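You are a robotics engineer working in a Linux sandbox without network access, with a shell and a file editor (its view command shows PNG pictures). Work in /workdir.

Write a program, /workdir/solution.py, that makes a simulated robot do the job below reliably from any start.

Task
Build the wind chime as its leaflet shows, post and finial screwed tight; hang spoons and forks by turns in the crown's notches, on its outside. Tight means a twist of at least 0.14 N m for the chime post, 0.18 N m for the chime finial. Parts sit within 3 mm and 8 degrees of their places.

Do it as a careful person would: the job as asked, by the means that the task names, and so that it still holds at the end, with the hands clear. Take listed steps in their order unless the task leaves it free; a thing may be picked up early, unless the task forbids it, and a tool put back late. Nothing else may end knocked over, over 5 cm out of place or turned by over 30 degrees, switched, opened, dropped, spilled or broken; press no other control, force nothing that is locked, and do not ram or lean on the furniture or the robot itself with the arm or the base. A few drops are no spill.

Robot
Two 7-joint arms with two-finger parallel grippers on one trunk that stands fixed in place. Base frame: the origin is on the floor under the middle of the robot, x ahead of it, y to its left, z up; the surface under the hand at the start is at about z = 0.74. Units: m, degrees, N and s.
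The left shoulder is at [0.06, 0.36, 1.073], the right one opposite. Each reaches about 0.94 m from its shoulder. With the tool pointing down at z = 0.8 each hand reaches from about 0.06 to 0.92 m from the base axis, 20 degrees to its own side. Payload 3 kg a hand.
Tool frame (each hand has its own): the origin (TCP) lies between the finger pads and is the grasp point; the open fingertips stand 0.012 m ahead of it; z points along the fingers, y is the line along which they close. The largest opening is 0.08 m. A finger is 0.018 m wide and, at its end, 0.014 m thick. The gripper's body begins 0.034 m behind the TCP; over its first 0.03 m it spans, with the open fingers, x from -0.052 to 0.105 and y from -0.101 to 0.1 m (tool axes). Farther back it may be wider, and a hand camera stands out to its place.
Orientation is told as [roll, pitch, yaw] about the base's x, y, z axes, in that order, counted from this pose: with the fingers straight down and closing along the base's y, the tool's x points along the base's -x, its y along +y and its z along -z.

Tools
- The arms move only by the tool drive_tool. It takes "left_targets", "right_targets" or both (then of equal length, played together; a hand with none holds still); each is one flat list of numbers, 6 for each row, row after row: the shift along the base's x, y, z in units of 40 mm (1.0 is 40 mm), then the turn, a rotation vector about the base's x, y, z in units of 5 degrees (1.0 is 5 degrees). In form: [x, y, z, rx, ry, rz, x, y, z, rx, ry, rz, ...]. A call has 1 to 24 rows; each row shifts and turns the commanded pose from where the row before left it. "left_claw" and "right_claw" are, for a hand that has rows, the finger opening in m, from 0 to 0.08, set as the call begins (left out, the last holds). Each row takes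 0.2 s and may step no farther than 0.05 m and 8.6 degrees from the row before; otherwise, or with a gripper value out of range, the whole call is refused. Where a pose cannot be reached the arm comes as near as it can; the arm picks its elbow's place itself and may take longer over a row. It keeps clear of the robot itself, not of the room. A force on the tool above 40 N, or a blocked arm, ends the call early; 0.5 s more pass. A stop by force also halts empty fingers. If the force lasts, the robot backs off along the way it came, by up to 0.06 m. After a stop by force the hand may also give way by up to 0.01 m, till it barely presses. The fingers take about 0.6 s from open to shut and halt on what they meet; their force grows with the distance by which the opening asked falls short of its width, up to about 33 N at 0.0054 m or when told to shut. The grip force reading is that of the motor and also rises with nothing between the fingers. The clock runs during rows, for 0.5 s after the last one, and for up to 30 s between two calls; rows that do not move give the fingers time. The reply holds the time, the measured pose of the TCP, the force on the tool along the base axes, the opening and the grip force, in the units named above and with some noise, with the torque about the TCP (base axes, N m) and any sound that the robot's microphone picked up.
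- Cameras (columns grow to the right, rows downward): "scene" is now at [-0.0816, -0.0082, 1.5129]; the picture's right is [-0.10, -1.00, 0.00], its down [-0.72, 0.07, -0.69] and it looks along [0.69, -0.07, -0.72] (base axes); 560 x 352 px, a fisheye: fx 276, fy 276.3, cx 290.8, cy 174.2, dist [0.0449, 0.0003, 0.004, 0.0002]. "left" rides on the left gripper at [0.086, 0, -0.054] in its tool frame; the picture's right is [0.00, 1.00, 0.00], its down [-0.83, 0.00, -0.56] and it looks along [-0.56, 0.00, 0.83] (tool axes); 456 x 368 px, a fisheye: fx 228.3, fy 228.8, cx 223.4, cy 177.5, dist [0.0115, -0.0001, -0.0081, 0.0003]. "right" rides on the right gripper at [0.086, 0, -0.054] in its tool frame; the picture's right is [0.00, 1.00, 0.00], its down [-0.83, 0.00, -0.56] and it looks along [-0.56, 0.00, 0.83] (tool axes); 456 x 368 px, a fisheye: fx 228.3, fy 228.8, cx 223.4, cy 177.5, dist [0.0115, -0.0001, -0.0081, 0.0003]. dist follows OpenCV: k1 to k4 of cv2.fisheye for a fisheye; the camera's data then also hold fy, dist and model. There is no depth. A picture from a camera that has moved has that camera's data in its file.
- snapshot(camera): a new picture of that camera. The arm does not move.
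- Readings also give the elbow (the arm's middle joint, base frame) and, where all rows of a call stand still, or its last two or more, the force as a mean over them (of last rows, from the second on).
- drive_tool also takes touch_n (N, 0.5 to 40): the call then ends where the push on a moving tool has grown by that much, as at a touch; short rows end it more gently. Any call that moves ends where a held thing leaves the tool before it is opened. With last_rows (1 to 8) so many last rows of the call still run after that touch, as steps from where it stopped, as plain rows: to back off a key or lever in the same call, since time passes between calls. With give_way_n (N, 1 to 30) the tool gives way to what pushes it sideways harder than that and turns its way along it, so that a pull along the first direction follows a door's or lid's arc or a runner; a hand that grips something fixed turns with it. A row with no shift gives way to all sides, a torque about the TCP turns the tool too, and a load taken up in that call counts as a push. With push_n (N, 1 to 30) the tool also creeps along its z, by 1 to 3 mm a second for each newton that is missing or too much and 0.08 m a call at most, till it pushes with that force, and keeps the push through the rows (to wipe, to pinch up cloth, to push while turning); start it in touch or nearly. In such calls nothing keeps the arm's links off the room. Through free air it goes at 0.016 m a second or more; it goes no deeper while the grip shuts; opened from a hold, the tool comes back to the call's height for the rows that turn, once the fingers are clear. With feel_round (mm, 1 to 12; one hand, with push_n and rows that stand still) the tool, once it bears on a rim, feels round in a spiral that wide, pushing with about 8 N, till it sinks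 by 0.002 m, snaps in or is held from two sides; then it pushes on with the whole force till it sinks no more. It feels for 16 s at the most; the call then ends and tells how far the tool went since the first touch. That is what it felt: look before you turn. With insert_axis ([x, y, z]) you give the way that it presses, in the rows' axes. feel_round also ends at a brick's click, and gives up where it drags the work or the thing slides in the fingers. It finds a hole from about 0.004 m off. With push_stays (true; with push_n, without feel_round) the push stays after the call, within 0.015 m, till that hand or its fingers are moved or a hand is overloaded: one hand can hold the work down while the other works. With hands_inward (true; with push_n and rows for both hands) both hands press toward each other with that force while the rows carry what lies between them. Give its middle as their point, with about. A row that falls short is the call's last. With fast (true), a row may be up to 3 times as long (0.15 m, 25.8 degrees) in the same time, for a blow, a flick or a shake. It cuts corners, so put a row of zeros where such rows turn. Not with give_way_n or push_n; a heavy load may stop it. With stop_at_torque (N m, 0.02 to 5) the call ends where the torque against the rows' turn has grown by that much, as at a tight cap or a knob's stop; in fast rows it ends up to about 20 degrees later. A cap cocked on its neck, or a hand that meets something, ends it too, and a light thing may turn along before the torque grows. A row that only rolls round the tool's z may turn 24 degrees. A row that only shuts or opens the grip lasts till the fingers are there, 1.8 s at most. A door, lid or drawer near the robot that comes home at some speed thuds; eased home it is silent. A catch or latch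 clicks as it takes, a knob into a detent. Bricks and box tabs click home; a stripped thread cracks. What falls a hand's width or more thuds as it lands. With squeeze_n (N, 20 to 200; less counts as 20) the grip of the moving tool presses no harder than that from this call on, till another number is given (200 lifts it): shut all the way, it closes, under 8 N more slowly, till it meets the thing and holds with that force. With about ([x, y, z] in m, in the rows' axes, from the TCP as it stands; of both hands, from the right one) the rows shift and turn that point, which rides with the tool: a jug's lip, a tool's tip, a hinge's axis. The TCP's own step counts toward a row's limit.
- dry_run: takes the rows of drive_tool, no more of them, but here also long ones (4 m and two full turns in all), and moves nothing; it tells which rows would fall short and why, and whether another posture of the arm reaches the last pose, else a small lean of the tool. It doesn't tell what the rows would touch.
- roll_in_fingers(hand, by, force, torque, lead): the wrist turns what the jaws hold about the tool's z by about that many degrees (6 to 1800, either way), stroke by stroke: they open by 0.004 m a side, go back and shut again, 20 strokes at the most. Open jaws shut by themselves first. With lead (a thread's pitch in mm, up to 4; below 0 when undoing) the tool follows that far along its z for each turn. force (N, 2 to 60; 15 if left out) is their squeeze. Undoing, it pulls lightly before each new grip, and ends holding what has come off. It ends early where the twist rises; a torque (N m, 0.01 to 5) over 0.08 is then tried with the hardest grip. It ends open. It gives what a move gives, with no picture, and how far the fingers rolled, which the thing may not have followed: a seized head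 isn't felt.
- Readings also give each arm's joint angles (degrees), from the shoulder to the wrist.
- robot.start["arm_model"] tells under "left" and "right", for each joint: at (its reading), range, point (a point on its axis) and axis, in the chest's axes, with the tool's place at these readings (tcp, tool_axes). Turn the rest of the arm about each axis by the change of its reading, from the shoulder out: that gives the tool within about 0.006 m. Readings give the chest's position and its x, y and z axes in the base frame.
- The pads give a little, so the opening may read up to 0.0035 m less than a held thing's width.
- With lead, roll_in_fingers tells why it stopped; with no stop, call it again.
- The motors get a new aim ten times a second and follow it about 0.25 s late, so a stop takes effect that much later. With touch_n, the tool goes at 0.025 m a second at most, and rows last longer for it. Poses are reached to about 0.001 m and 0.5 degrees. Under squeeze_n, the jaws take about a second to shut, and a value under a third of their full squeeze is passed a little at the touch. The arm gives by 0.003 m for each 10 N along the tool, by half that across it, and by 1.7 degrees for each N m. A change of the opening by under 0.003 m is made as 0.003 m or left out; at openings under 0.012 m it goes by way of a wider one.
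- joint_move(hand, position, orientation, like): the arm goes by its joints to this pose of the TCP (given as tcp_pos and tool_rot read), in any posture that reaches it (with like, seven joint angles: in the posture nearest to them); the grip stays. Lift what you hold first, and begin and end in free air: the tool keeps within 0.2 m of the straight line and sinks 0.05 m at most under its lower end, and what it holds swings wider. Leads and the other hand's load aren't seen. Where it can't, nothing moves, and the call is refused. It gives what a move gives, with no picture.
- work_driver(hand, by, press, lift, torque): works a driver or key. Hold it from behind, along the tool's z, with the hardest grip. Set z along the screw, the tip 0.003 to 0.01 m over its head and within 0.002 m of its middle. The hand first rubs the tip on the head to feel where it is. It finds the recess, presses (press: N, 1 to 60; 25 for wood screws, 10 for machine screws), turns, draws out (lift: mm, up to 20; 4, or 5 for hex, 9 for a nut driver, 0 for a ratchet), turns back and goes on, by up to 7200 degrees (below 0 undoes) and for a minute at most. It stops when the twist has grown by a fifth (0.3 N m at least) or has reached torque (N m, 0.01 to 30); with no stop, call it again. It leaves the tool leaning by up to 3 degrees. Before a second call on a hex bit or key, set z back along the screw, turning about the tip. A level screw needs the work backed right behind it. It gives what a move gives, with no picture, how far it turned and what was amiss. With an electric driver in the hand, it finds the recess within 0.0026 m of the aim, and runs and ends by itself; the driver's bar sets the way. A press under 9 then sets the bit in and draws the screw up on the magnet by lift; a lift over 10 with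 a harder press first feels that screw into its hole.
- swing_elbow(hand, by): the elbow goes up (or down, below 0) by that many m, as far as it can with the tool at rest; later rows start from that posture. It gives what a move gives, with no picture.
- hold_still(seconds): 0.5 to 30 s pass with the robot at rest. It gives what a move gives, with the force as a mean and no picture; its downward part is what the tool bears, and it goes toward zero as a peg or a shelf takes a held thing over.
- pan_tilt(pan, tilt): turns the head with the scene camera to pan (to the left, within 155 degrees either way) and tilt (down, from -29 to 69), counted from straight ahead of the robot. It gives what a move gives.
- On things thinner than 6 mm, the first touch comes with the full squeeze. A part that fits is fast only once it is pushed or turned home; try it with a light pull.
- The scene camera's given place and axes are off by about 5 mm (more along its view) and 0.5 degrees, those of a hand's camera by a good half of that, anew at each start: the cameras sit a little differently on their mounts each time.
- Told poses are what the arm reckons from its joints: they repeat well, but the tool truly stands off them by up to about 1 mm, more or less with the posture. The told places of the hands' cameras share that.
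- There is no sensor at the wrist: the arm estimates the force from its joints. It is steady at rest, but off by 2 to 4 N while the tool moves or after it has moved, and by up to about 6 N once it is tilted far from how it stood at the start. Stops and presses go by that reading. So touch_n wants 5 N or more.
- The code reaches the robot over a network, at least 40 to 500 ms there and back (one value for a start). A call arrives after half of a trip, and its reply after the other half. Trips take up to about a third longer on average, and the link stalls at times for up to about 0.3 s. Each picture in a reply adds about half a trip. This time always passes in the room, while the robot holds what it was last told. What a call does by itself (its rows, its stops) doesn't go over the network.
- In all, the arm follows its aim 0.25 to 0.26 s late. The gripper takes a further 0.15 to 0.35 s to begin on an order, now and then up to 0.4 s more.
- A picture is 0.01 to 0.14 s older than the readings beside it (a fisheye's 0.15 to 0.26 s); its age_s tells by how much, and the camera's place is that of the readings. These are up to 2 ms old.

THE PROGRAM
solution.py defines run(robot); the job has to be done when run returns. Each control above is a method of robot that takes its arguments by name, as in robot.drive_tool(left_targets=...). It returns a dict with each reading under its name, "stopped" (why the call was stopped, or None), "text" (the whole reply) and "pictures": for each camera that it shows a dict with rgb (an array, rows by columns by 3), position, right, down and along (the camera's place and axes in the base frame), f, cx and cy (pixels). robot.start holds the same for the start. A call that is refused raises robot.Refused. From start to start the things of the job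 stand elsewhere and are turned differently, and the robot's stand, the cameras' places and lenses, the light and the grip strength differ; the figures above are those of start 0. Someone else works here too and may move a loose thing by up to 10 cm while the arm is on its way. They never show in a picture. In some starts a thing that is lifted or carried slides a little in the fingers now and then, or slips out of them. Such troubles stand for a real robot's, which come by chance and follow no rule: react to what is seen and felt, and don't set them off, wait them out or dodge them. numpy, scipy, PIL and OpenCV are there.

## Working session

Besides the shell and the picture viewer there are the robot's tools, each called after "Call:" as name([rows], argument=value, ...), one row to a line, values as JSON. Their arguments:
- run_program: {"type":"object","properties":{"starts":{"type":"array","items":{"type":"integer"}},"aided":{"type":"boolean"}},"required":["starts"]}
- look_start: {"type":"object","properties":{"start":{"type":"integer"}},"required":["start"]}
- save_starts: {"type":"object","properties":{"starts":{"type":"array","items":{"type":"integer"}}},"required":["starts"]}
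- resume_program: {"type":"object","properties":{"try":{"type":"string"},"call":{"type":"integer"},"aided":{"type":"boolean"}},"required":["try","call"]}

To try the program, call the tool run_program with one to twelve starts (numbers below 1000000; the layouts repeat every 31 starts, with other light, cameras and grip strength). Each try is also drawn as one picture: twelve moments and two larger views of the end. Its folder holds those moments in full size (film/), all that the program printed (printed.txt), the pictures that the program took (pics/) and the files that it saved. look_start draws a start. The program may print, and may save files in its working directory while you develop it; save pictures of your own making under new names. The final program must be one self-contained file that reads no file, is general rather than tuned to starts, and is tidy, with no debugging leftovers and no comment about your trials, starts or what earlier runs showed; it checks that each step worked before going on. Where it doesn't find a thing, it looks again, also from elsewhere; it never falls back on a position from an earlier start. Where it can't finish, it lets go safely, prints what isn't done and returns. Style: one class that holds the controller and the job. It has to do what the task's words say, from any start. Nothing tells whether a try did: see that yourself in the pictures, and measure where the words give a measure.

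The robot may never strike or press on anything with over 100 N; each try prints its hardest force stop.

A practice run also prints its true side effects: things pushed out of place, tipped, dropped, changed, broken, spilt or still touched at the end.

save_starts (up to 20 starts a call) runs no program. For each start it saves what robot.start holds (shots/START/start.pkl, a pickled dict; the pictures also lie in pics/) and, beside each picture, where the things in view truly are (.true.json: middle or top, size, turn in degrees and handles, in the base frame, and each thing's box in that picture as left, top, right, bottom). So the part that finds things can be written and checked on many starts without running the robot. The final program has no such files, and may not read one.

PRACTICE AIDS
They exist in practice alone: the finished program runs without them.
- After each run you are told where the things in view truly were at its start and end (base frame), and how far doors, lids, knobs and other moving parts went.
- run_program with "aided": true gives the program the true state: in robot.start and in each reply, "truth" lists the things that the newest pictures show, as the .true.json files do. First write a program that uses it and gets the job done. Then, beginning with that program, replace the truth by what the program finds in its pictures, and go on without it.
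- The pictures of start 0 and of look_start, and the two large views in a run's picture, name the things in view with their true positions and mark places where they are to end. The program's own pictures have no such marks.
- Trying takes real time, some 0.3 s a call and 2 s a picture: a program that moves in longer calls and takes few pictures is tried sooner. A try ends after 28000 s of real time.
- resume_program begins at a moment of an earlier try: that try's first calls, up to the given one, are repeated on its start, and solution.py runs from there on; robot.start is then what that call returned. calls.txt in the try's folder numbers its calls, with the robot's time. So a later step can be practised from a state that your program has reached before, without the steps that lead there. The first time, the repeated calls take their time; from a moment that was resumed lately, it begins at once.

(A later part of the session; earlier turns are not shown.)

```bash
cd /workdir && cat src/f_job.py
```

```text
    # ------------------------------------------------------------ taking hold and letting go

    def in_hand(self, hand):
        return carried(self.held[hand], *self.pose(hand))

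    def note_held(self, hand, thing):
        """Keeps how a thing lies in the hand; the fingers have centred it."""
        tcp, tool = self.pose(hand)
        held = dict(thing, place=(thing["place"] - tcp) @ tool, axes=tool.T @ thing["axes"])
        held["axes"] = turn(np.cross(held["axes"][:, 2], (0, 1, 0)), -np.degrees(held["axes"][1, 2])) @ held["axes"]
        held["place"] = (grasp_point(thing) - tcp) @ tool * (1, 0, 1) - grasp_point(held) + held["place"]
        self.held[hand] = held

    def holds(self, hand, kind):
        return abs(self.width(hand) + 0.001 - GRIPS[kind][1] * MM) < 0.0035

    def let_go(self, hand):
        """Counts the held thing among the others again; gives its name."""
        thing = self.in_hand(hand)
        if thing.pop("views", None):
            self.doubtful.add("finial")
        del self.held[hand]
        self.things[thing["name"]] = thing
        return thing["name"]

    def release(self, hand):
        name = self.let_go(hand)
        self.fingers(hand, self.width(hand) + 0.014)
        return name

    def close_in(self, hand, name, plan):
        """Brings the open fingers round a thing, watching it; tells whether they got there."""
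        self.study(name)
        if self.askew(hand) > 35:
            self.park(hand)
        thing, views = self.things[name], []
        grip = plan(thing)
        if grip is None:
            return False
        self.hover(hand, grasp_point(thing) + 0.075 * UP, grip[0], 0.08)
        for rise in (0.03, 0, None):
            views.append(self.look(hand))
            thing = self.follow(views, thing)
            print("  close", name, thing["place"].round(4), thing["axes"][:, 2].round(3), round(thing["support"], 2))  # DEV
            if thing["support"] < 0.35:
                break
            self.note(name, self.grounded(thing))
            place = grasp_point(self.things[name]) + grip[1]
            if rise is None:
                return self.settle(hand, place, pace=0.002)
            options = dict(pace=0.005, touch_n=7) if rise == 0 else {}
            if not self.move(hand, place + rise * UP, grip[0], width=opening_for(thing), **options):
                break
        self.shift(hand, 0.04 * UP)
        return False

    def grasp(self, hand, name, plan):
        """Shuts the fingers on a thing; `plan` gives the grip for the thing as it was last seen."""
        for _ in range(3):
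            if self.close_in(hand, name, plan):
                self.fingers(hand, 0)
                if self.holds(hand, self.things[name]["kind"]):
                    self.note_held(hand, dict(self.things.pop(name), name=name, lean=self.attitude(hand)[1]))
                    return
                self.fingers(hand, opening_for(self.things[name]))
                self.shift(hand, 0.04 * UP)
            self.search(hand, name)
        raise RuntimeError(f"the {name} could not be grasped")

    def check_held(self, hand, least=0.0):
        """Sees how the held thing has slid or pivoted in the fingers; a change under `least` does not count."""
        before, (tcp, tool) = self.in_hand(hand), self.pose(hand)
        thing = held_pose(self.look(hand), before)
        print("  held", ((thing["place"] - before["place"]) * 1000).round(1), rotation_vector(thing["axes"] @ before["axes"].T).round(1), round(thing["support"], 2))  # DEV
        if thing["support"] > 0.35 and np.linalg.norm(thing["place"] - before["place"]) >= least:
            self.held[hand] = dict(thing, place=(thing["place"] - tcp) @ tool, axes=tool.T @ thing["axes"])

    def free_ground(self):
        """A grid on the table, and how far from each place the bare cloth reaches."""
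        grid = ground_grid((0.42, -0.4), (0.96, 0.6), GRID) + TABLE * UP
        cloth, seen = colour_plan(self.views["left"] + self.views["right"], "cloth", grid)
        free = ndimage.binary_fill_holes(ndimage.median_filter(cloth > 0.3 * seen, 3))
        for place, radius in self.vacated:
            free |= np.linalg.norm(grid - place, axis=-1) < radius
        free &= (inside(self.things["board"], grid) < 0) & (inside(self.things["rack"], grid) < 0)
        return grid, ndimage.distance_transform_edt(np.pad(free, 1))[1:-1, 1:-1] * GRID

    def put_down(self, chime):
        """Sets the part in the left hand on a free patch away from the chime, fit to be taken up again."""
        held, lean = self.held["left"], self.upright(0)[1]
        if abs(lean) > 30:
            lean = max(lean - np.sign(lean) * (94 if held["kind"] == "finial" else 90), -46)
        (grid, cloth), others = self.free_ground(), spatial.cKDTree(self.obstacles(["board"])[:, :2])
        spots = grid[::3, ::3].reshape(-1, 3)
        free = np.min([np.maximum(cloth[::3, ::3].ravel(), inside(self.things["board"], spots)),
                       others.query(spots[:, :2])[0], np.linalg.norm(spots - chime, axis=1) / 2 - 0.06,
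                       0.8 - np.linalg.norm((spots - self.shoulder["left"])[:, :2], axis=1)], axis=0)
        lowest = (surface(held) @ stance(0, lean).T)[:, 2].min()
        loose = [name for name in ("post", *STACK) if name not in self.built]
        for spot in spots[np.argsort(-free)[:120:3]]:
            place, options = at_height(spot, self.floor(spot) - lowest + 0.002), []
            for attitude in self.all_round("left", place, [lean])[::2]:
                laid = carried(held, place, stance(*attitude))
                if others.query(surface(laid)[:, :2])[0].min() > 0.005 and (stands(laid) or self.part_grip(laid, loose)):
                    options.append(attitude)
            grip = self.best_grip("left", [place], hand_boxes(opening_for(held)), options)
            if grip:
                self.hover("left", place + 0.03 * UP, grip[0])
                self.move("left", place + 0.004 * UP, grip[0], pace=0.004, touch_n=8)
                self.shift("left", -0.008 * UP, pace=0.001, touch_n=5)
                self.release("left")
                self.shift("left", 0.04 * UP)
                return
        raise RuntimeError(f"there is no room to set down the {held['name']}")

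    def part_grip(self, thing, ignore, leans=(0,)):
        """A grip of the left hand in which a standing, tipped or lying part can be held upright."""
        options = self.all_round("left", thing["place"], leans)
        if thing["kind"] == "crown":
            options = [(yaw + wrap(bearing(thing["axes"][:, 0]) + 22.5 - yaw, 45), lean) for yaw, lean in options]
        if not stands(thing):
            toward, tilt = bearing(thing["axes"][:, 2]), np.degrees(np.arccos(thing["axes"][2, 2]))
            options = [(toward + 180 * k, max(lean - tilt * (-1) ** k, -46))
                       for k in range(-2, 3) for lean in (leans if tilt < 45 else [44]) if -56 < lean - tilt * (-1) ** k < 40]
        return self.best_grip("left", [grasp_point(thing)], hand_boxes(opening_for(thing)), options, ignore)

    def aside_grip(self, thing, ignore):
        """A grip of the left hand in which a part can be set down again, standing or lying level."""
        options = self.all_round("left", thing["place"], (0, 10, 20))
        if not stands(thing):
            droop = -np.degrees(np.arcsin(thing["axes"][2, 2]))
            options = [(bearing(thing["axes"][:, 2]) + 180 * k, lean) for k in range(-2, 3)
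                       for lean in range(-36, 25, 6) if -40 < lean + droop * (-1) ** k < 18]
        return self.best_grip("left", [grasp_point(thing)], hand_boxes(opening_for(thing)), options, ignore)

    def make_room(self, name, plan, chime):
        """Lays aside another part if that is in the way of a grip; tells whether the grip can be had."""
        self.study(name)
        thing = self.things[name]
        if plan(thing, [name]):
            return True
        for other in reversed(STACK):
            if other not in self.built and plan(thing, [name, other]):
                self.lay_aside(other, chime)
                return True
        return False

    def lay_aside(self, name, chime):
        self.grasp("left", name, lambda thing: self.aside_grip(thing, [name]))
        self.shift("left", 0.03 * UP)
        self.put_down(chime)

    # ------------------------------------------------------------ the foot

    def spot_margins(self):
        """Places on the table, and by what margin the foot could be pulled to each and built on there."""
        (grid, free), rack = self.free_ground(), self.things["rack"]
        free = free - 0.07
        way = np.linspace(self.things["foot"]["place"], grid, 12)[2:]
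        way = ndimage.map_coordinates(free, np.moveaxis((way - grid[0, 0])[..., :2] / GRID, -1, 0), order=1).min(0)
        left, right = (np.linalg.norm((grid - self.shoulder[hand])[..., :2], axis=-1) for hand in SIDE)
        beside_rack = np.linalg.norm(grid - rack["place"] - rack["axes"] @ (-0.04, 0.195, 0), axis=-1)
        margins = [2 * free, 6 * way, 0.775 - left, 0.69 - right, (beside_rack - 0.08) / 2, (-inside(rack, grid) - 0.09) / 2]
        return grid.reshape(-1, 3), np.min(margins, axis=0).ravel()

    def slide_foot(self, spot):
        """Pulls the foot by its stud toward a spot, if it can be with a finger behind the stud."""
        def plan(foot):
            start = grasp_point(foot)
            way = (at_height(spot, start[2]) - start) * (1 if across else min(1, 0.05 / apart(spot, start)))
            options = self.all_round(hand, start, (0, 10, 20, 26))
            options = [o for o in options if not across or abs(wrap(o[0] - bearing(way) - 90, 180)) < 16]
            return self.best_grip(hand, np.linspace(start, start + way, 4), hand_boxes(opening_for(foot)), options, ["foot"])

        for across, hand in itertools.product((True, False), ("right", "left")):
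            if plan(self.things["foot"]):
                if not self.study_foot(hand):
                    return
                self.grasp(hand, "foot", plan)
                way = at_height(spot - self.in_hand(hand)["place"], 0)
                self.shift(hand, 0.002 * UP)
                self.shift(hand, way * (1 if across else min(1, 0.05 / np.linalg.norm(way))), pace=0.008)
                self.release(hand)
                self.shift(hand, 0.07 * UP, pace=0.03)
                self.things["foot"] = new_thing("foot", at_height(self.things["foot"]["place"], TABLE))
                if not self.chime_in_place(self.look(hand)):
                    self.search(hand, "foot")
                self.park(hand)
                return
        raise RuntimeError("the foot's stud is out of reach")

    def chime_in_place(self, view):
        """Tells whether the foot is within a centimetre of where it was, and follows it if it has shifted."""
        before = self.things["foot"]
        foot = dict(before, behind=[self.things[name] for name in self.built if name in STACK])
        foot = relocate([view], foot, 3, 0.1, count=37)
        print("  chime", ((foot["place"] - before["place"]) * 1000).round(1), round(foot["support"], 2))  # DEV
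        if foot["support"] > 0.35 and apart(foot["place"], before["place"]) > 0.0025:
            self.note("foot", dict(before, place=at_height(foot["place"], before["place"][2])))
        return foot["support"] > 0.35

    def study_foot(self, hand):
        """Calibrates a hand's camera closely on the foot, unless that is done; looks for a foot that has gone."""
        if hand in self.studied:
            return True
        foot, views = self.things["foot"]["place"], []
        for wound, lean, back in ((-70, 0, 0), (0, 0, 0), (70, 0, 0), (0, 30, 0.05)):
            yaw = self.outward(hand, foot) + wound
            self.hover(hand, foot + 0.085 * UP - back * heading(yaw), (yaw, lean), 0.08)
            views.append(self.look(hand))
        if self.calibrate(hand, views, ["foot"]):
            self.studied.append(hand)
        else:
            self.search(hand, "foot")
            self.park(hand)
        return hand in self.studied

    def clear_way(self, spot):
        """Lays aside what is in the foot's way to a spot, and the finial if it would lie under the chime."""
        way = np.linspace(self.things["foot"]["place"], spot, 12)[:, :2]
        for name in STACK:
            points = surface(self.things[name])[:, None, :2]
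            crowded = name == "finial" and apart(self.things[name]["place"], spot) < 0.18
            if crowded or np.linalg.norm(points - way, axis=-1).min() < 0.074:
                if self.make_room(name, self.aside_grip, spot):
                    self.lay_aside(name, spot)
                self.park("left")

    def place_foot(self):
        """Brings the foot to where both hands can work all round it."""
        for _ in range(10):
            foot = self.things["foot"]["place"]
            spots, merit = self.spot_margins()
            spot = spots[merit.argmax()]
            print("spot", spot, merit.max().round(3), apart(spot, self.shoulder["right"]))  # DEV
            if merit[np.linalg.norm(spots - foot, axis=1).argmin()] < min(merit.max() - 0.012, 0.01):
                self.clear_way(spot)
                self.slide_foot(spot)
                continue
            for hand in ("right", "left"):
                self.study_foot(hand)
                self.park(hand)
            if len(self.studied) == 2 and apart(foot, self.things["foot"]["place"]) < 0.01:
                return self.clear_way(self.things["foot"]["place"])
        raise RuntimeError("the foot does not stay where it can be built on")

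    # ------------------------------------------------------------ threading

    def take_part(self, name, height):
        """Lifts a part with the left hand so that it can be held upright at a height over the foot."""
        foot = self.things["foot"]["place"]
        over = foot + (height + 0.025 + GRIPS[name.split()[0]][0] * MM) * UP
        yaw = self.outward("left", over)
        leans = [lean for lean in (0, 8, 16, 24, 28) if self.reaches("left", over, stance(yaw, lean))]

        def plan(thing, ignore=(name,)):
            return self.part_grip(thing, ignore, leans)

        if "left" not in self.held:
            for _ in range(3):
                if self.make_room(name, plan, foot):
                    break
                self.make_room(name, self.aside_grip, foot)
                self.lay_aside(name, foot)
            self.grasp("left", name, plan)
            part, (tcp, tool) = self.in_hand("left"), self.pose("left")
            if name in ("post", "tube") and stands(part):
                self.things.setdefault("peg of the " + name, new_thing("peg", part["place"]))
            elif name == "post":
                heel = part["place"] - 0.012 * UP
                self.move("left", heel, self.upright(self.attitude("left")[0]), (heel - tcp) @ tool)
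            self.shift("left", 0.03 * UP)
        yaw -= 45 * (self.upright(yaw)[1] > 35)
< truncated lines 275-416 >
...--------------- screwing

    def straddle(self, height):
        """Brings the open fingers down round what stands on the chime's axis at a height."""
        foot = self.things["foot"]
        attitude = self.outward("left", foot["place"]), 0
        if self.askew("left") > 35:
            self.park("left")
        self.travel("left", point_of(foot, height + 0.045), attitude, 0.045)
        if not self.settle("left", point_of(foot, height), attitude, pace=0.005, touch_n=7):
            raise RuntimeError("something is in the way over the chime")

    def roll(self, name, degrees, **options):
        """Screws down what is between the fingers; gives the reason if that stopped early."""
        self.reading = self.robot.roll_in_fingers(hand="left", by=degrees, force=15, lead=1.25, **options)
        if "nothing" in (self.reading["stopped"] or ""):
            self.lost.append(("left", name))
            raise RuntimeError(f"the {name} is not between the fingers")
        return self.reading["stopped"] or ""

    def fit_post(self):
        """Stands the post on the stud, screws it down by its shaft and tightens it."""
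        if "post" not in self.built:
            self.set_on_thread("post", STUD_TOP, 0)
        self.straddle(POST_TOP - 0.012)
        self.roll("post", 1150)
        self.shift("left", 0.05 * UP)
        self.tighten_post()

    def tighten_post(self):
        """Turns the post by its thick socket, from the side."""
        hand, lean, point = "left", -72, np.array([0, 0, 0.004])
        if self.askew(hand) > 35:
            self.park(hand)
        socket = point_of(self.things["foot"], 0.053)
        boxes, points = hand_boxes(0.04), self.obstacles(["foot", "post"])

        def room(first):
            return min(self.room(hand, boxes, socket + out * (heading(yaw) + 0.3 * UP), stance(yaw, lean), points)
                       for yaw in (first, first - 20, first - 40) for out in (0, 0.03, 0.07))

        first = max(self.outward(hand, socket) - np.arange(105, 170, 8), key=lambda yaw: min(room(yaw), 0.015))
        last = first - 40
        self.hover(hand, socket + 0.11 * heading(first) + 0.3 * UP, (first, 0), 0.04)
        self.move(hand, socket + 0.09 * heading(first) + 0.15 * UP, (first, lean))
        self.move(hand, socket + 0.06 * heading(first) + 0.02 * UP, (first, lean))
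        if not self.chime_in_place(self.look(hand)):
            self.lost.append((hand, "post"))
            raise RuntimeError("the chime is not where it was")
        twists = []
        while len(twists) < 2 or (len(twists) < 4 and max(twists) < 0.16):
            if not self.settle(hand, socket, (first, lean), point, pace=0.005, touch_n=9):
                raise RuntimeError("something is in the way of the post's socket")
            self.fingers(hand, 0)
            if abs(self.width(hand) - 0.0245) > 0.003:
                raise RuntimeError("the fingers miss the post's socket")
            self.move(hand, socket, (last, lean), point, spin=2)
            loaded = self.twist(hand)
            self.fingers(hand, 0.04)
            twists.append(loaded - self.twist(hand))
            print("twist", twists[-1])  # DEV
        self.move(hand, socket + 0.07 * heading(last) + 0.03 * UP, (last, lean))
        view = self.look(hand)
        self.move(hand, socket + 0.1 * heading(last) + 0.2 * UP, (last, lean))
        self.move(hand, socket + 0.11 * heading(first) + 0.3 * UP, (first, 0))
        if not self.chime_in_place(view):
            self.lost.append((hand, "post"))
            raise RuntimeError("the chime is not where it was")
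        if self.post_gap(view) > 0.0015:
            raise RuntimeError("the post does not go down its thread")

    def post_gap(self, view):
        """Sees how far the post stands above its seat."""
        seat = point_of(relocate([view], self.things["foot"], 2, 0.1), SEATS["post"] * MM)
        fits = [refit([view], new_thing("post", seat + gap * MM * UP), 0.7, 1, reaches=(2, 1.5, 1.5)) for gap in (0, 2, 4)]
        print("  post", [(round((t["place"][2] - seat[2]) * 1000, 1), round(t["support"], 2)) for t in fits])  # DEV
        return max(fits, key=lambda post: post["support"])["place"][2] - seat[2]

    def fit_finial(self):
        """Sets the finial on the post and screws it tight."""
        seat = SEATS["finial"] * MM
        if "finial" not in self.built:
            self.set_on_thread("finial", POST_TOP, 0.012)
        self.straddle(seat + 0.018)
        for _ in range(3):
            if self.roll("finial", 1080):
                break
        self.shift("left", 0.05 * UP)
        if self.finial_gap() > 0.0035:
            raise RuntimeError("the finial does not go down its thread")
        self.straddle(seat + 0.012)
        if not any("rose" in self.roll("finial", 180, torque=0.2) for _ in range(3)):
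            raise RuntimeError("the finial does not get tight")
        self.shift("left", 0.05 * UP)
        self.park("left")

    def finial_gap(self):
        """Sees how far the finial stands above its seat."""
        seat = point_of(self.things["foot"], STACK["finial"] * MM)
        window = colour_window(self.look("left"), "brass", seat + 0.016 * UP)
        fits = [(overlap([window], new_thing("finial", seat + gap * UP)), gap) for gap in np.arange(-3, 13) * MM]
        print("  gap", max(fits))  # DEV
        return max(fits)[1]

    # ------------------------------------------------------------ hanging the cutlery

    def count_notches(self):
        """Sees how the crown is turned, and gives the spoons every other notch and the forks those between."""
        if not self.find_on_post("right", "crown") or "crown" not in self.built:
            raise RuntimeError("the crown is not to be seen")
        first = self.outward("right", self.things["foot"]["place"]) - 112.5
        first += wrap(bearing(self.things["crown"]["axes"][:, 0]) - first, 45)
        self.notches = {name: first + 45 * k for name, k in zip(SLOTS, (1, 3, 5, 7, 0, 2, 4, 6))}

    def hung_at(self, name):
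        """A spoon or fork as it hangs in its notch."""
        crown, yaw = self.things["crown"], self.notches[name]
        drift = wrap(bearing(crown["axes"][:, 0]) - yaw, 45)
        self.notches = {other: notch + drift for other, notch in self.notches.items()}
        return new_thing(name.split()[0], crown["place"] - 0.0745 * heading(yaw + drift) + 0.035 * UP, yaw + drift)

    def unhook(self, name):
        """Takes a spoon or fork off its rail, or off the crown."""
        def plan(thing):
            options = [(bearing(thing["axes"][:, 0]) + wound, lean) for wound in (0, 360) for lean in (0, 4, 8, 12, 18, 24)]
            return self.best_grip("right", [grasp_point(thing)], hand_boxes(opening_for(thing)), options, [name])

        self.grasp("right", name, plan)
        self.racked.discard(name)
        self.shift("right", 0.016 * UP, pace=0.004)
        self.shift("right", -0.018 * heading(self.attitude("right")[0]), pace=0.005)
        self.shift("right", 0.04 * UP, pace=0.02)

    def facing(self, piece):
        """The yaw at which the right hand faces a hanging spoon or fork."""
        yaw, now = bearing(piece["axes"][:, 0]), self.attitude("right")[0]
        middle = now if abs(wrap(yaw - now)) < 20 else self.outward("right", piece["place"]) + 45
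        return middle + wrap(yaw - middle)

    def face_hook(self, goal, out, rise, aside=0.0):
        """The pose of the right hand that holds its spoon or fork out from and above a goal."""
        held = self.held["right"]
        attitude = self.facing(goal), held["lean"]
        return goal["place"] - stance(*attitude) @ held["place"] + goal["axes"] @ (-out, aside, rise), attitude

    def sight_notch(self, name):
        """Looks twice at the crown on the way to a notch; gives the spoon or fork as it is to hang there."""
        hand, views = "right", []
        inward = np.sign(wrap(self.notches[name] - self.outward(hand, self.things["foot"]["place"])))
        for go, offsets in ((self.hover, (0.028, 0.025, 0.03 * inward)), (self.move, (0.021, 0.021))):
            go(hand, *self.face_hook(self.hung_at(name), *offsets))
            views.append(self.look(hand))
            crown = dict(self.things["crown"], behind=[self.things["bead 2"], self.things["dome"]])
            crown = relocate(views, crown, 2.5, 1, 0.3, 4, 7, spins=(0, -9, 9, -18, 18))
            print("  crown", crown["place"], round(bearing(crown["axes"][:, 0]), 1), round(crown["support"], 2))  # DEV
            if crown["support"] < 0.34:
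                self.lost.append((hand, "crown"))
                raise RuntimeError("the crown is not where it was")
            self.things["crown"] = crown
        return self.hung_at(name)

    def hook_on(self, goal):
        """Lowers the held spoon or fork till its hook is down over an edge, and lets go."""
        hand = "right"
        self.check_held(hand)
        attitude, hook = self.face_hook(goal, 0, 0)[1], point_of(self.held[hand], -0.03)
        for way in LATTICE[:7]:
            self.settle(hand, point_of(goal, -0.03) + 0.019 * UP + 0.002 * goal["axes"] @ way, attitude, hook, pace=0.005)
            self.shift(hand, -0.0195 * UP, pace=0.002, touch_n=5)
            print("  hook", (self.in_hand(hand)["place"] - goal["place"]) @ goal["axes"] * 1000)  # DEV
            short = self.in_hand(hand)["place"][2] - goal["place"][2]
            if short < 0.0023:
                self.release(hand)
                self.shift(hand, 0.03 * UP - 0.01 * heading(attitude[0]))
                return
            self.shift(hand, (0.019 - short) * UP)
        raise RuntimeError(f"the {self.held[hand]['name']} does not hook on")

    def seen_hanging(self, name, goal):
        """Tells whether the right hand sees a spoon or fork hang about as in a goal, and notes its place."""
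        view = self.look("right")
        piece = max((relocate([view], dict(goal, place=goal["place"] + rise * UP), 2.5, 1.5, 3, 3, 7) for rise in (0, 0.005)),
                    key=lambda thing: thing["support"])
        ray, facing = piece["place"] - view["eye"], goal["axes"][:, 0]
        piece["place"] = piece["place"] + ray * ((goal["place"] - piece["place"]) @ facing) / (ray @ facing)
        print("  hung", (piece["place"] - goal["place"]) @ goal["axes"] * 1000, piece["axes"][:, 2], round(piece["support"], 2))  # DEV
        if piece["support"] > 0.42:
            self.things[name] = piece
        return piece["support"] > 0.42

    def hang(self, name):
        """Hooks a spoon or fork into its notch."""
        if "right" not in self.held:
            self.unhook(name)
        goal = self.sight_notch(name)
        self.hook_on(goal)
        if not self.seen_hanging(name, goal):
            self.lost.append(("right", name))
            raise RuntimeError(f"the {name} does not hang on the crown")
        if self.things[name]["place"][2] > goal["place"][2] + 0.0045:
            raise RuntimeError(f"the {name} is not down in its notch")
        self.built.append(name)

    def find_hanging(self, name):
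        """Tells whether a spoon or fork that has left the fingers hangs on the crown or on its rail."""
        for goal in (self.hung_at(name), in_rack(self.things["rack"], name)):
            yaw = self.facing(goal)
            self.hover("right", goal["place"] + 0.035 * UP - 0.015 * heading(yaw), (yaw, 0), 0.05)
            if self.seen_hanging(name, goal):
                return True
        return False

    # ------------------------------------------------------------ the whole job

    def find_lost(self):
        """Looks for what has left the fingers or was not in its place."""
        while self.lost:
            hand, name = self.lost[-1]
            near = name in self.built or apart(self.things[name]["place"], self.things["foot"]["place"]) < 0.02
            if not (self.find_hanging(name) if name in SLOTS else name in SEATS and near and self.find_on_post(hand, name)):
                self.search(hand, name)
            self.lost.pop()

    def back_off(self, hand):
        """Takes a hand a little away from whatever it is near."""
        if hand in self.held and self.held[hand]["kind"] == "foot":
            self.lost.append((hand, self.release(hand)))
        if hand in self.held:
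            self.shift(hand, 0.03 * UP, pace=0.005, touch_n=10)
        elif self.room(hand, hand_boxes(0.08), *self.pose(hand), self.obstacles()) < 0.02:
            self.fingers(hand, min(max(self.width(hand), 0.04), 0.08))
            self.shift(hand, -0.05 * self.pose(hand)[1][:, 2], pace=0.005, touch_n=10, squeeze_n=200)

    def recover(self):
        """After a mishap: takes the hands clear, sets down a part that is still held, and looks for what is lost."""
        for hand in SIDE:
            with contextlib.suppress(RuntimeError):
                self.back_off(hand)
        if "left" in self.held and self.held["left"]["kind"] not in ("post", "tube"):
            with contextlib.suppress(RuntimeError):
                self.put_down(self.things["foot"]["place"])
        for hand in SIDE:
            self.park(hand)
        self.find_lost()

    def leave_off(self):
        """Puts down or hangs back what the hands still hold, and takes them clear."""
        self.lost.clear()
        self.recover()
        if "left" in self.held:
            self.put_down(self.things["foot"]["place"])
        if "right" in self.held:
            goal = in_rack(self.things["rack"], self.held["right"]["name"])
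            self.hover("right", *self.face_hook(goal, 0.018, 0.021))
            self.hook_on(goal)
        for hand in SIDE:
            self.park(hand)

    def attempt(self, step, *arguments):
        """Tries a step up to seven times; tells whether it worked."""
        for again in range(7):
            try:
                if again:
                    self.recover()
                step(*arguments)
                return True
            except (RuntimeError, ValueError, LookupError, self.robot.Refused) as trouble:
                print("Trouble:", trouble)
                if not isinstance(trouble, RuntimeError): print(__import__("traceback").format_exc())  # DEV
        return False

    def run(self):
        steps = [("find the parts", self.survey), ("place the foot", self.place_foot),
                 ("screw on the post", self.fit_post),
                 *((f"put on the {name}", self.stack_part, name) for name in list(STACK)[:-1]),
                 ("screw on the finial", self.fit_finial),
                 ("find the notches", self.count_notches), *((f"hang {name}", self.hang, name) for name in SLOTS),
                 ("take the hand clear", self.park, "right")]
        while steps and self.attempt(*steps[0][1:]):
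            steps.pop(0)
        if steps:
            self.attempt(self.leave_off)
            print("Not done:", ", ".join(step[0] for step in steps))


def run(robot):
    WindChime(robot).run()
```

```bash
cd /workdir && sed -n 273,418p src/f_job.py
```

```text
            self.shift("left", 0.03 * UP)
        yaw -= 45 * (self.upright(yaw)[1] > 35)
        self.carry_near("left", self.upright(yaw))
        self.check_held("left")
        return yaw

    def carry_near(self, hand, attitude):
        """Carries the held thing toward the chime as low as it can, so that it would not fall far."""
        tcp, foot = self.pose(hand)[0], self.things["foot"]["place"]
        self.hover(hand, tcp + max(apart(tcp, foot) - 0.19, 0) * heading(bearing(foot - tcp)), attitude)

    def upright(self, yaw):
        """The attitude at which the part in the left hand stands upright."""
        axis = self.held["left"]["axes"][:, 2]
        return yaw, np.degrees(np.arctan2(-axis[0], -axis[2]))

    def sight_tip(self, yaw, height, length):
        """Looks at the stud or the post's tip from two sides, past the next part in the hand."""
        attitude, held = self.upright(yaw), self.held["left"]
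        tool = stance(*attitude)

        def hidden(tcp):
            shaft = np.linspace(point_of(foot, height), point_of(foot, height - length / 2), 8)
            return hidden_by(carried(held, tcp, tool), shaft, tcp + tool @ self.mount["left"][0]).sum()

        for _ in range(3):
            foot, views = self.things["foot"], []
            shape = dict(profile=lathe((3.7, (height - length) / MM), (3.7, height / MM))) if length else foot["shape"]
            for side in (1, -1):
                offsets = MM * np.multiply([(0, 55, 25), (-40, 55, 25), (30, 55, 25), (-20, 105, 0)], (1, side, 1))
                places = point_of(foot, height) - tool @ held["place"] + offsets @ turn(UP, yaw).T
                self.hover("left", min(places, key=hidden), attitude)
                views.append(dict(self.look("left"), behind=[self.in_hand("left")] * bool(length)))
            tip = refit(views, relocate(views, dict(foot, shape=shape), 2.5, 0.7, count=37), 1, 0.7, reaches=(1.5, 1.5))
            print("  tip", tip["place"].round(4), round(tip["support"], 2))  # DEV
            if tip["support"] > 0.35:
                self.note("foot", dict(foot, place=at_height(tip["place"], foot["place"][2])))
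                self.check_held("left", 0.0015)
                return point_of(self.things["foot"], height)
            self.search("left", "foot")
        raise RuntimeError("the chime is not to be seen")

    def peck(self, tip, attitude, level, offsets):
        """Lowers the held part's bore past an edge at a level under the tip, trying places round about."""
        base, axes = self.held["left"]["place"], turn(UP, attitude[0])
        for way in offsets:
            aim = tip + axes @ way + (0.0045 - level) * UP
            self.settle("left", aim, None if level or way.any() else attitude, base, pace=0.006)
            self.shift("left", -0.011 * UP, pace=0.001, touch_n=5)
            reached = self.in_hand("left")["place"]
            print("  peck", level, (way[:2] * 1000).round(1), ((reached - tip) @ axes * 1000).round(1), self.reading["left_wrist_force"], bool(self.reading["stopped"]))  # DEV
            if tip[2] - reached[2] > level + 0.0043:
                return at_height(reached, tip[2])
            self.shift("left", (aim[2] - reached[2]) * UP)
        self.shift("left", 0.03 * UP)
        raise RuntimeError(f"the {self.held['left']['name']} does not go on")

    def thread(self, name, height, length):
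        """Puts a part's bore over the stud or the post's tip; gives the tip and the hand's attitude."""
        yaw = self.take_part(name, height)
        tip = self.sight_tip(yaw, height, length)
        attitude = self.upright(yaw)
        self.move("left", tip + 0.02 * UP, attitude, self.held["left"]["place"])
        return self.peck(tip, attitude, 0, 0.0009 * np.array(LATTICE)), attitude

    def set_on_thread(self, name, height, length):
        """Stands the post or the finial on the first turn of its thread."""
        tip = self.thread(name, height, length)[0]
        self.shift("left", (tip[2] - 0.012 - self.in_hand("left")["place"][2]) * UP, pace=0.001, touch_n=5)
        print("  sunk", (tip - self.in_hand("left")["place"]) * 1000)  # DEV
        if tip[2] - self.in_hand("left")["place"][2] > 0.0108:
            self.shift("left", 0.03 * UP)
            raise RuntimeError(f"the {name} misses its thread")
        self.release("left")
        self.shift("left", -0.05 * self.pose("left")[1][:, 2])
        self.build_in(name)

    def build_in(self, name):
        """Counts a part as sitting on its seat."""
        yaw = bearing(self.things[name]["axes"][:, 0])
        self.things[name] = new_thing(name.split()[0], point_of(self.things["foot"], SEATS[name] * MM), yaw)
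        if name not in self.built:
            self.built.append(name)

    def find_on_post(self, hand, name):
        """Looks for a part at its seat and where it may catch above; tells whether it is on the chime."""
        foot, kind = self.things["foot"], name.split()[0]
        yaw = self.outward(hand, foot["place"])
        self.hover(hand, point_of(foot, POST_TOP + 0.03) - 0.05 * heading(yaw), (yaw, 0), 0.08)
        view = self.look(hand)
        if not self.chime_in_place(view):
            self.search(hand, "foot")
            raise RuntimeError("the chime has been moved")
        foot, seat = self.things["foot"], SEATS[name] * MM
        fits = [refit([view], guess, 1, 3, 0.5 * (kind == "post"), looseness(guess)[1], (5, 4, 3, 2, 2))
                for height in (seat, POST_TOP - LEDGE, POST_TOP)[:1 if kind == "post" else 3]
                for guess in upright_guesses(kind, point_of(foot, height))]
        merits = [part["support"] + 0.5 * min(tint(view, part), 0.4) for part in fits]
        part, there = fits[np.argmax(merits)], max(merits) > 0.57
        print("  seat", name, ((part["place"] - point_of(foot, seat)) * 1000).round(1), round(part["support"], 2), np.round(merits, 2)[:6])  # DEV
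        if name in self.built:
            self.built.remove(name)
        if there:
            self.things[name] = part
            if part["place"][2] < point_of(foot, seat + 0.012)[2]:
                self.build_in(name)
        return there

    def stack_part(self, name):
        """Slides a part down the post to its seat."""
        if name in self.built:
            return
        seat = STACK[name] * MM
        tip, attitude = self.thread(name, POST_TOP, min(POST_TOP - seat, 0.06))
        self.peck(tip, attitude, LEDGE, [0.0007 * way + 0.0004 * k * heading(30) for k in (0, 1, -1) for way in LATTICE[:19]])
        drop = self.in_hand("left")["place"][2] - (tip[2] - POST_TOP + seat) - 0.002
        way = min(drop, self.pose("left")[0][2] - tip[2] + 0.028)
        self.shift("left", -way * UP, pace=0.004, touch_n=10)
        if drop - way > 0.06:
            self.lower_aslant(name, seat + TABLE + 0.025, attitude[0] - 75)
        else:
            self.lost.append(("left", self.release("left")))
            self.shift("left", (tip[2] + 0.03 - self.pose("left")[0][2]) * UP)
        self.find_lost()
        if name not in self.built:
            raise RuntimeError(f"the {name} is not on its seat")

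    def lower_aslant(self, name, lowest, yaw):
        """Tips the hand aside of the post, round the part in its fingers, and takes that down."""
        hand, attitude = "left", (yaw, 58)
        part = self.in_hand(hand)
        tcp, tool = self.pose(hand)
        pivot = point_of(part, min(part["shape"]["profile"][:, 1].max() - 0.0025, (tcp - part["place"])[2]))
        self.lost.append((hand, self.let_go(hand)))
        self.move(hand, pivot, attitude, (pivot - tcp) @ tool, spin=3, squeeze_n=20)
        (tcp, tool), boxes = self.pose(hand), hand_boxes(0.04)
        points, way = self.obstacles(["post", name]), 0
        while way < part["place"][2] - lowest and self.room(hand, boxes, tcp - way * UP, tool, points) > 0.008:
            way += 0.005
        self.shift(hand, -way * UP, pace=0.005, touch_n=12)
        self.fingers(hand, 0.04)
        self.shift(hand, 0.03 * UP - 0.07 * heading(yaw), pace=0.02, squeeze_n=200)

    # ------------------------------------------------------------ screwing

    def straddle(self, height):
```

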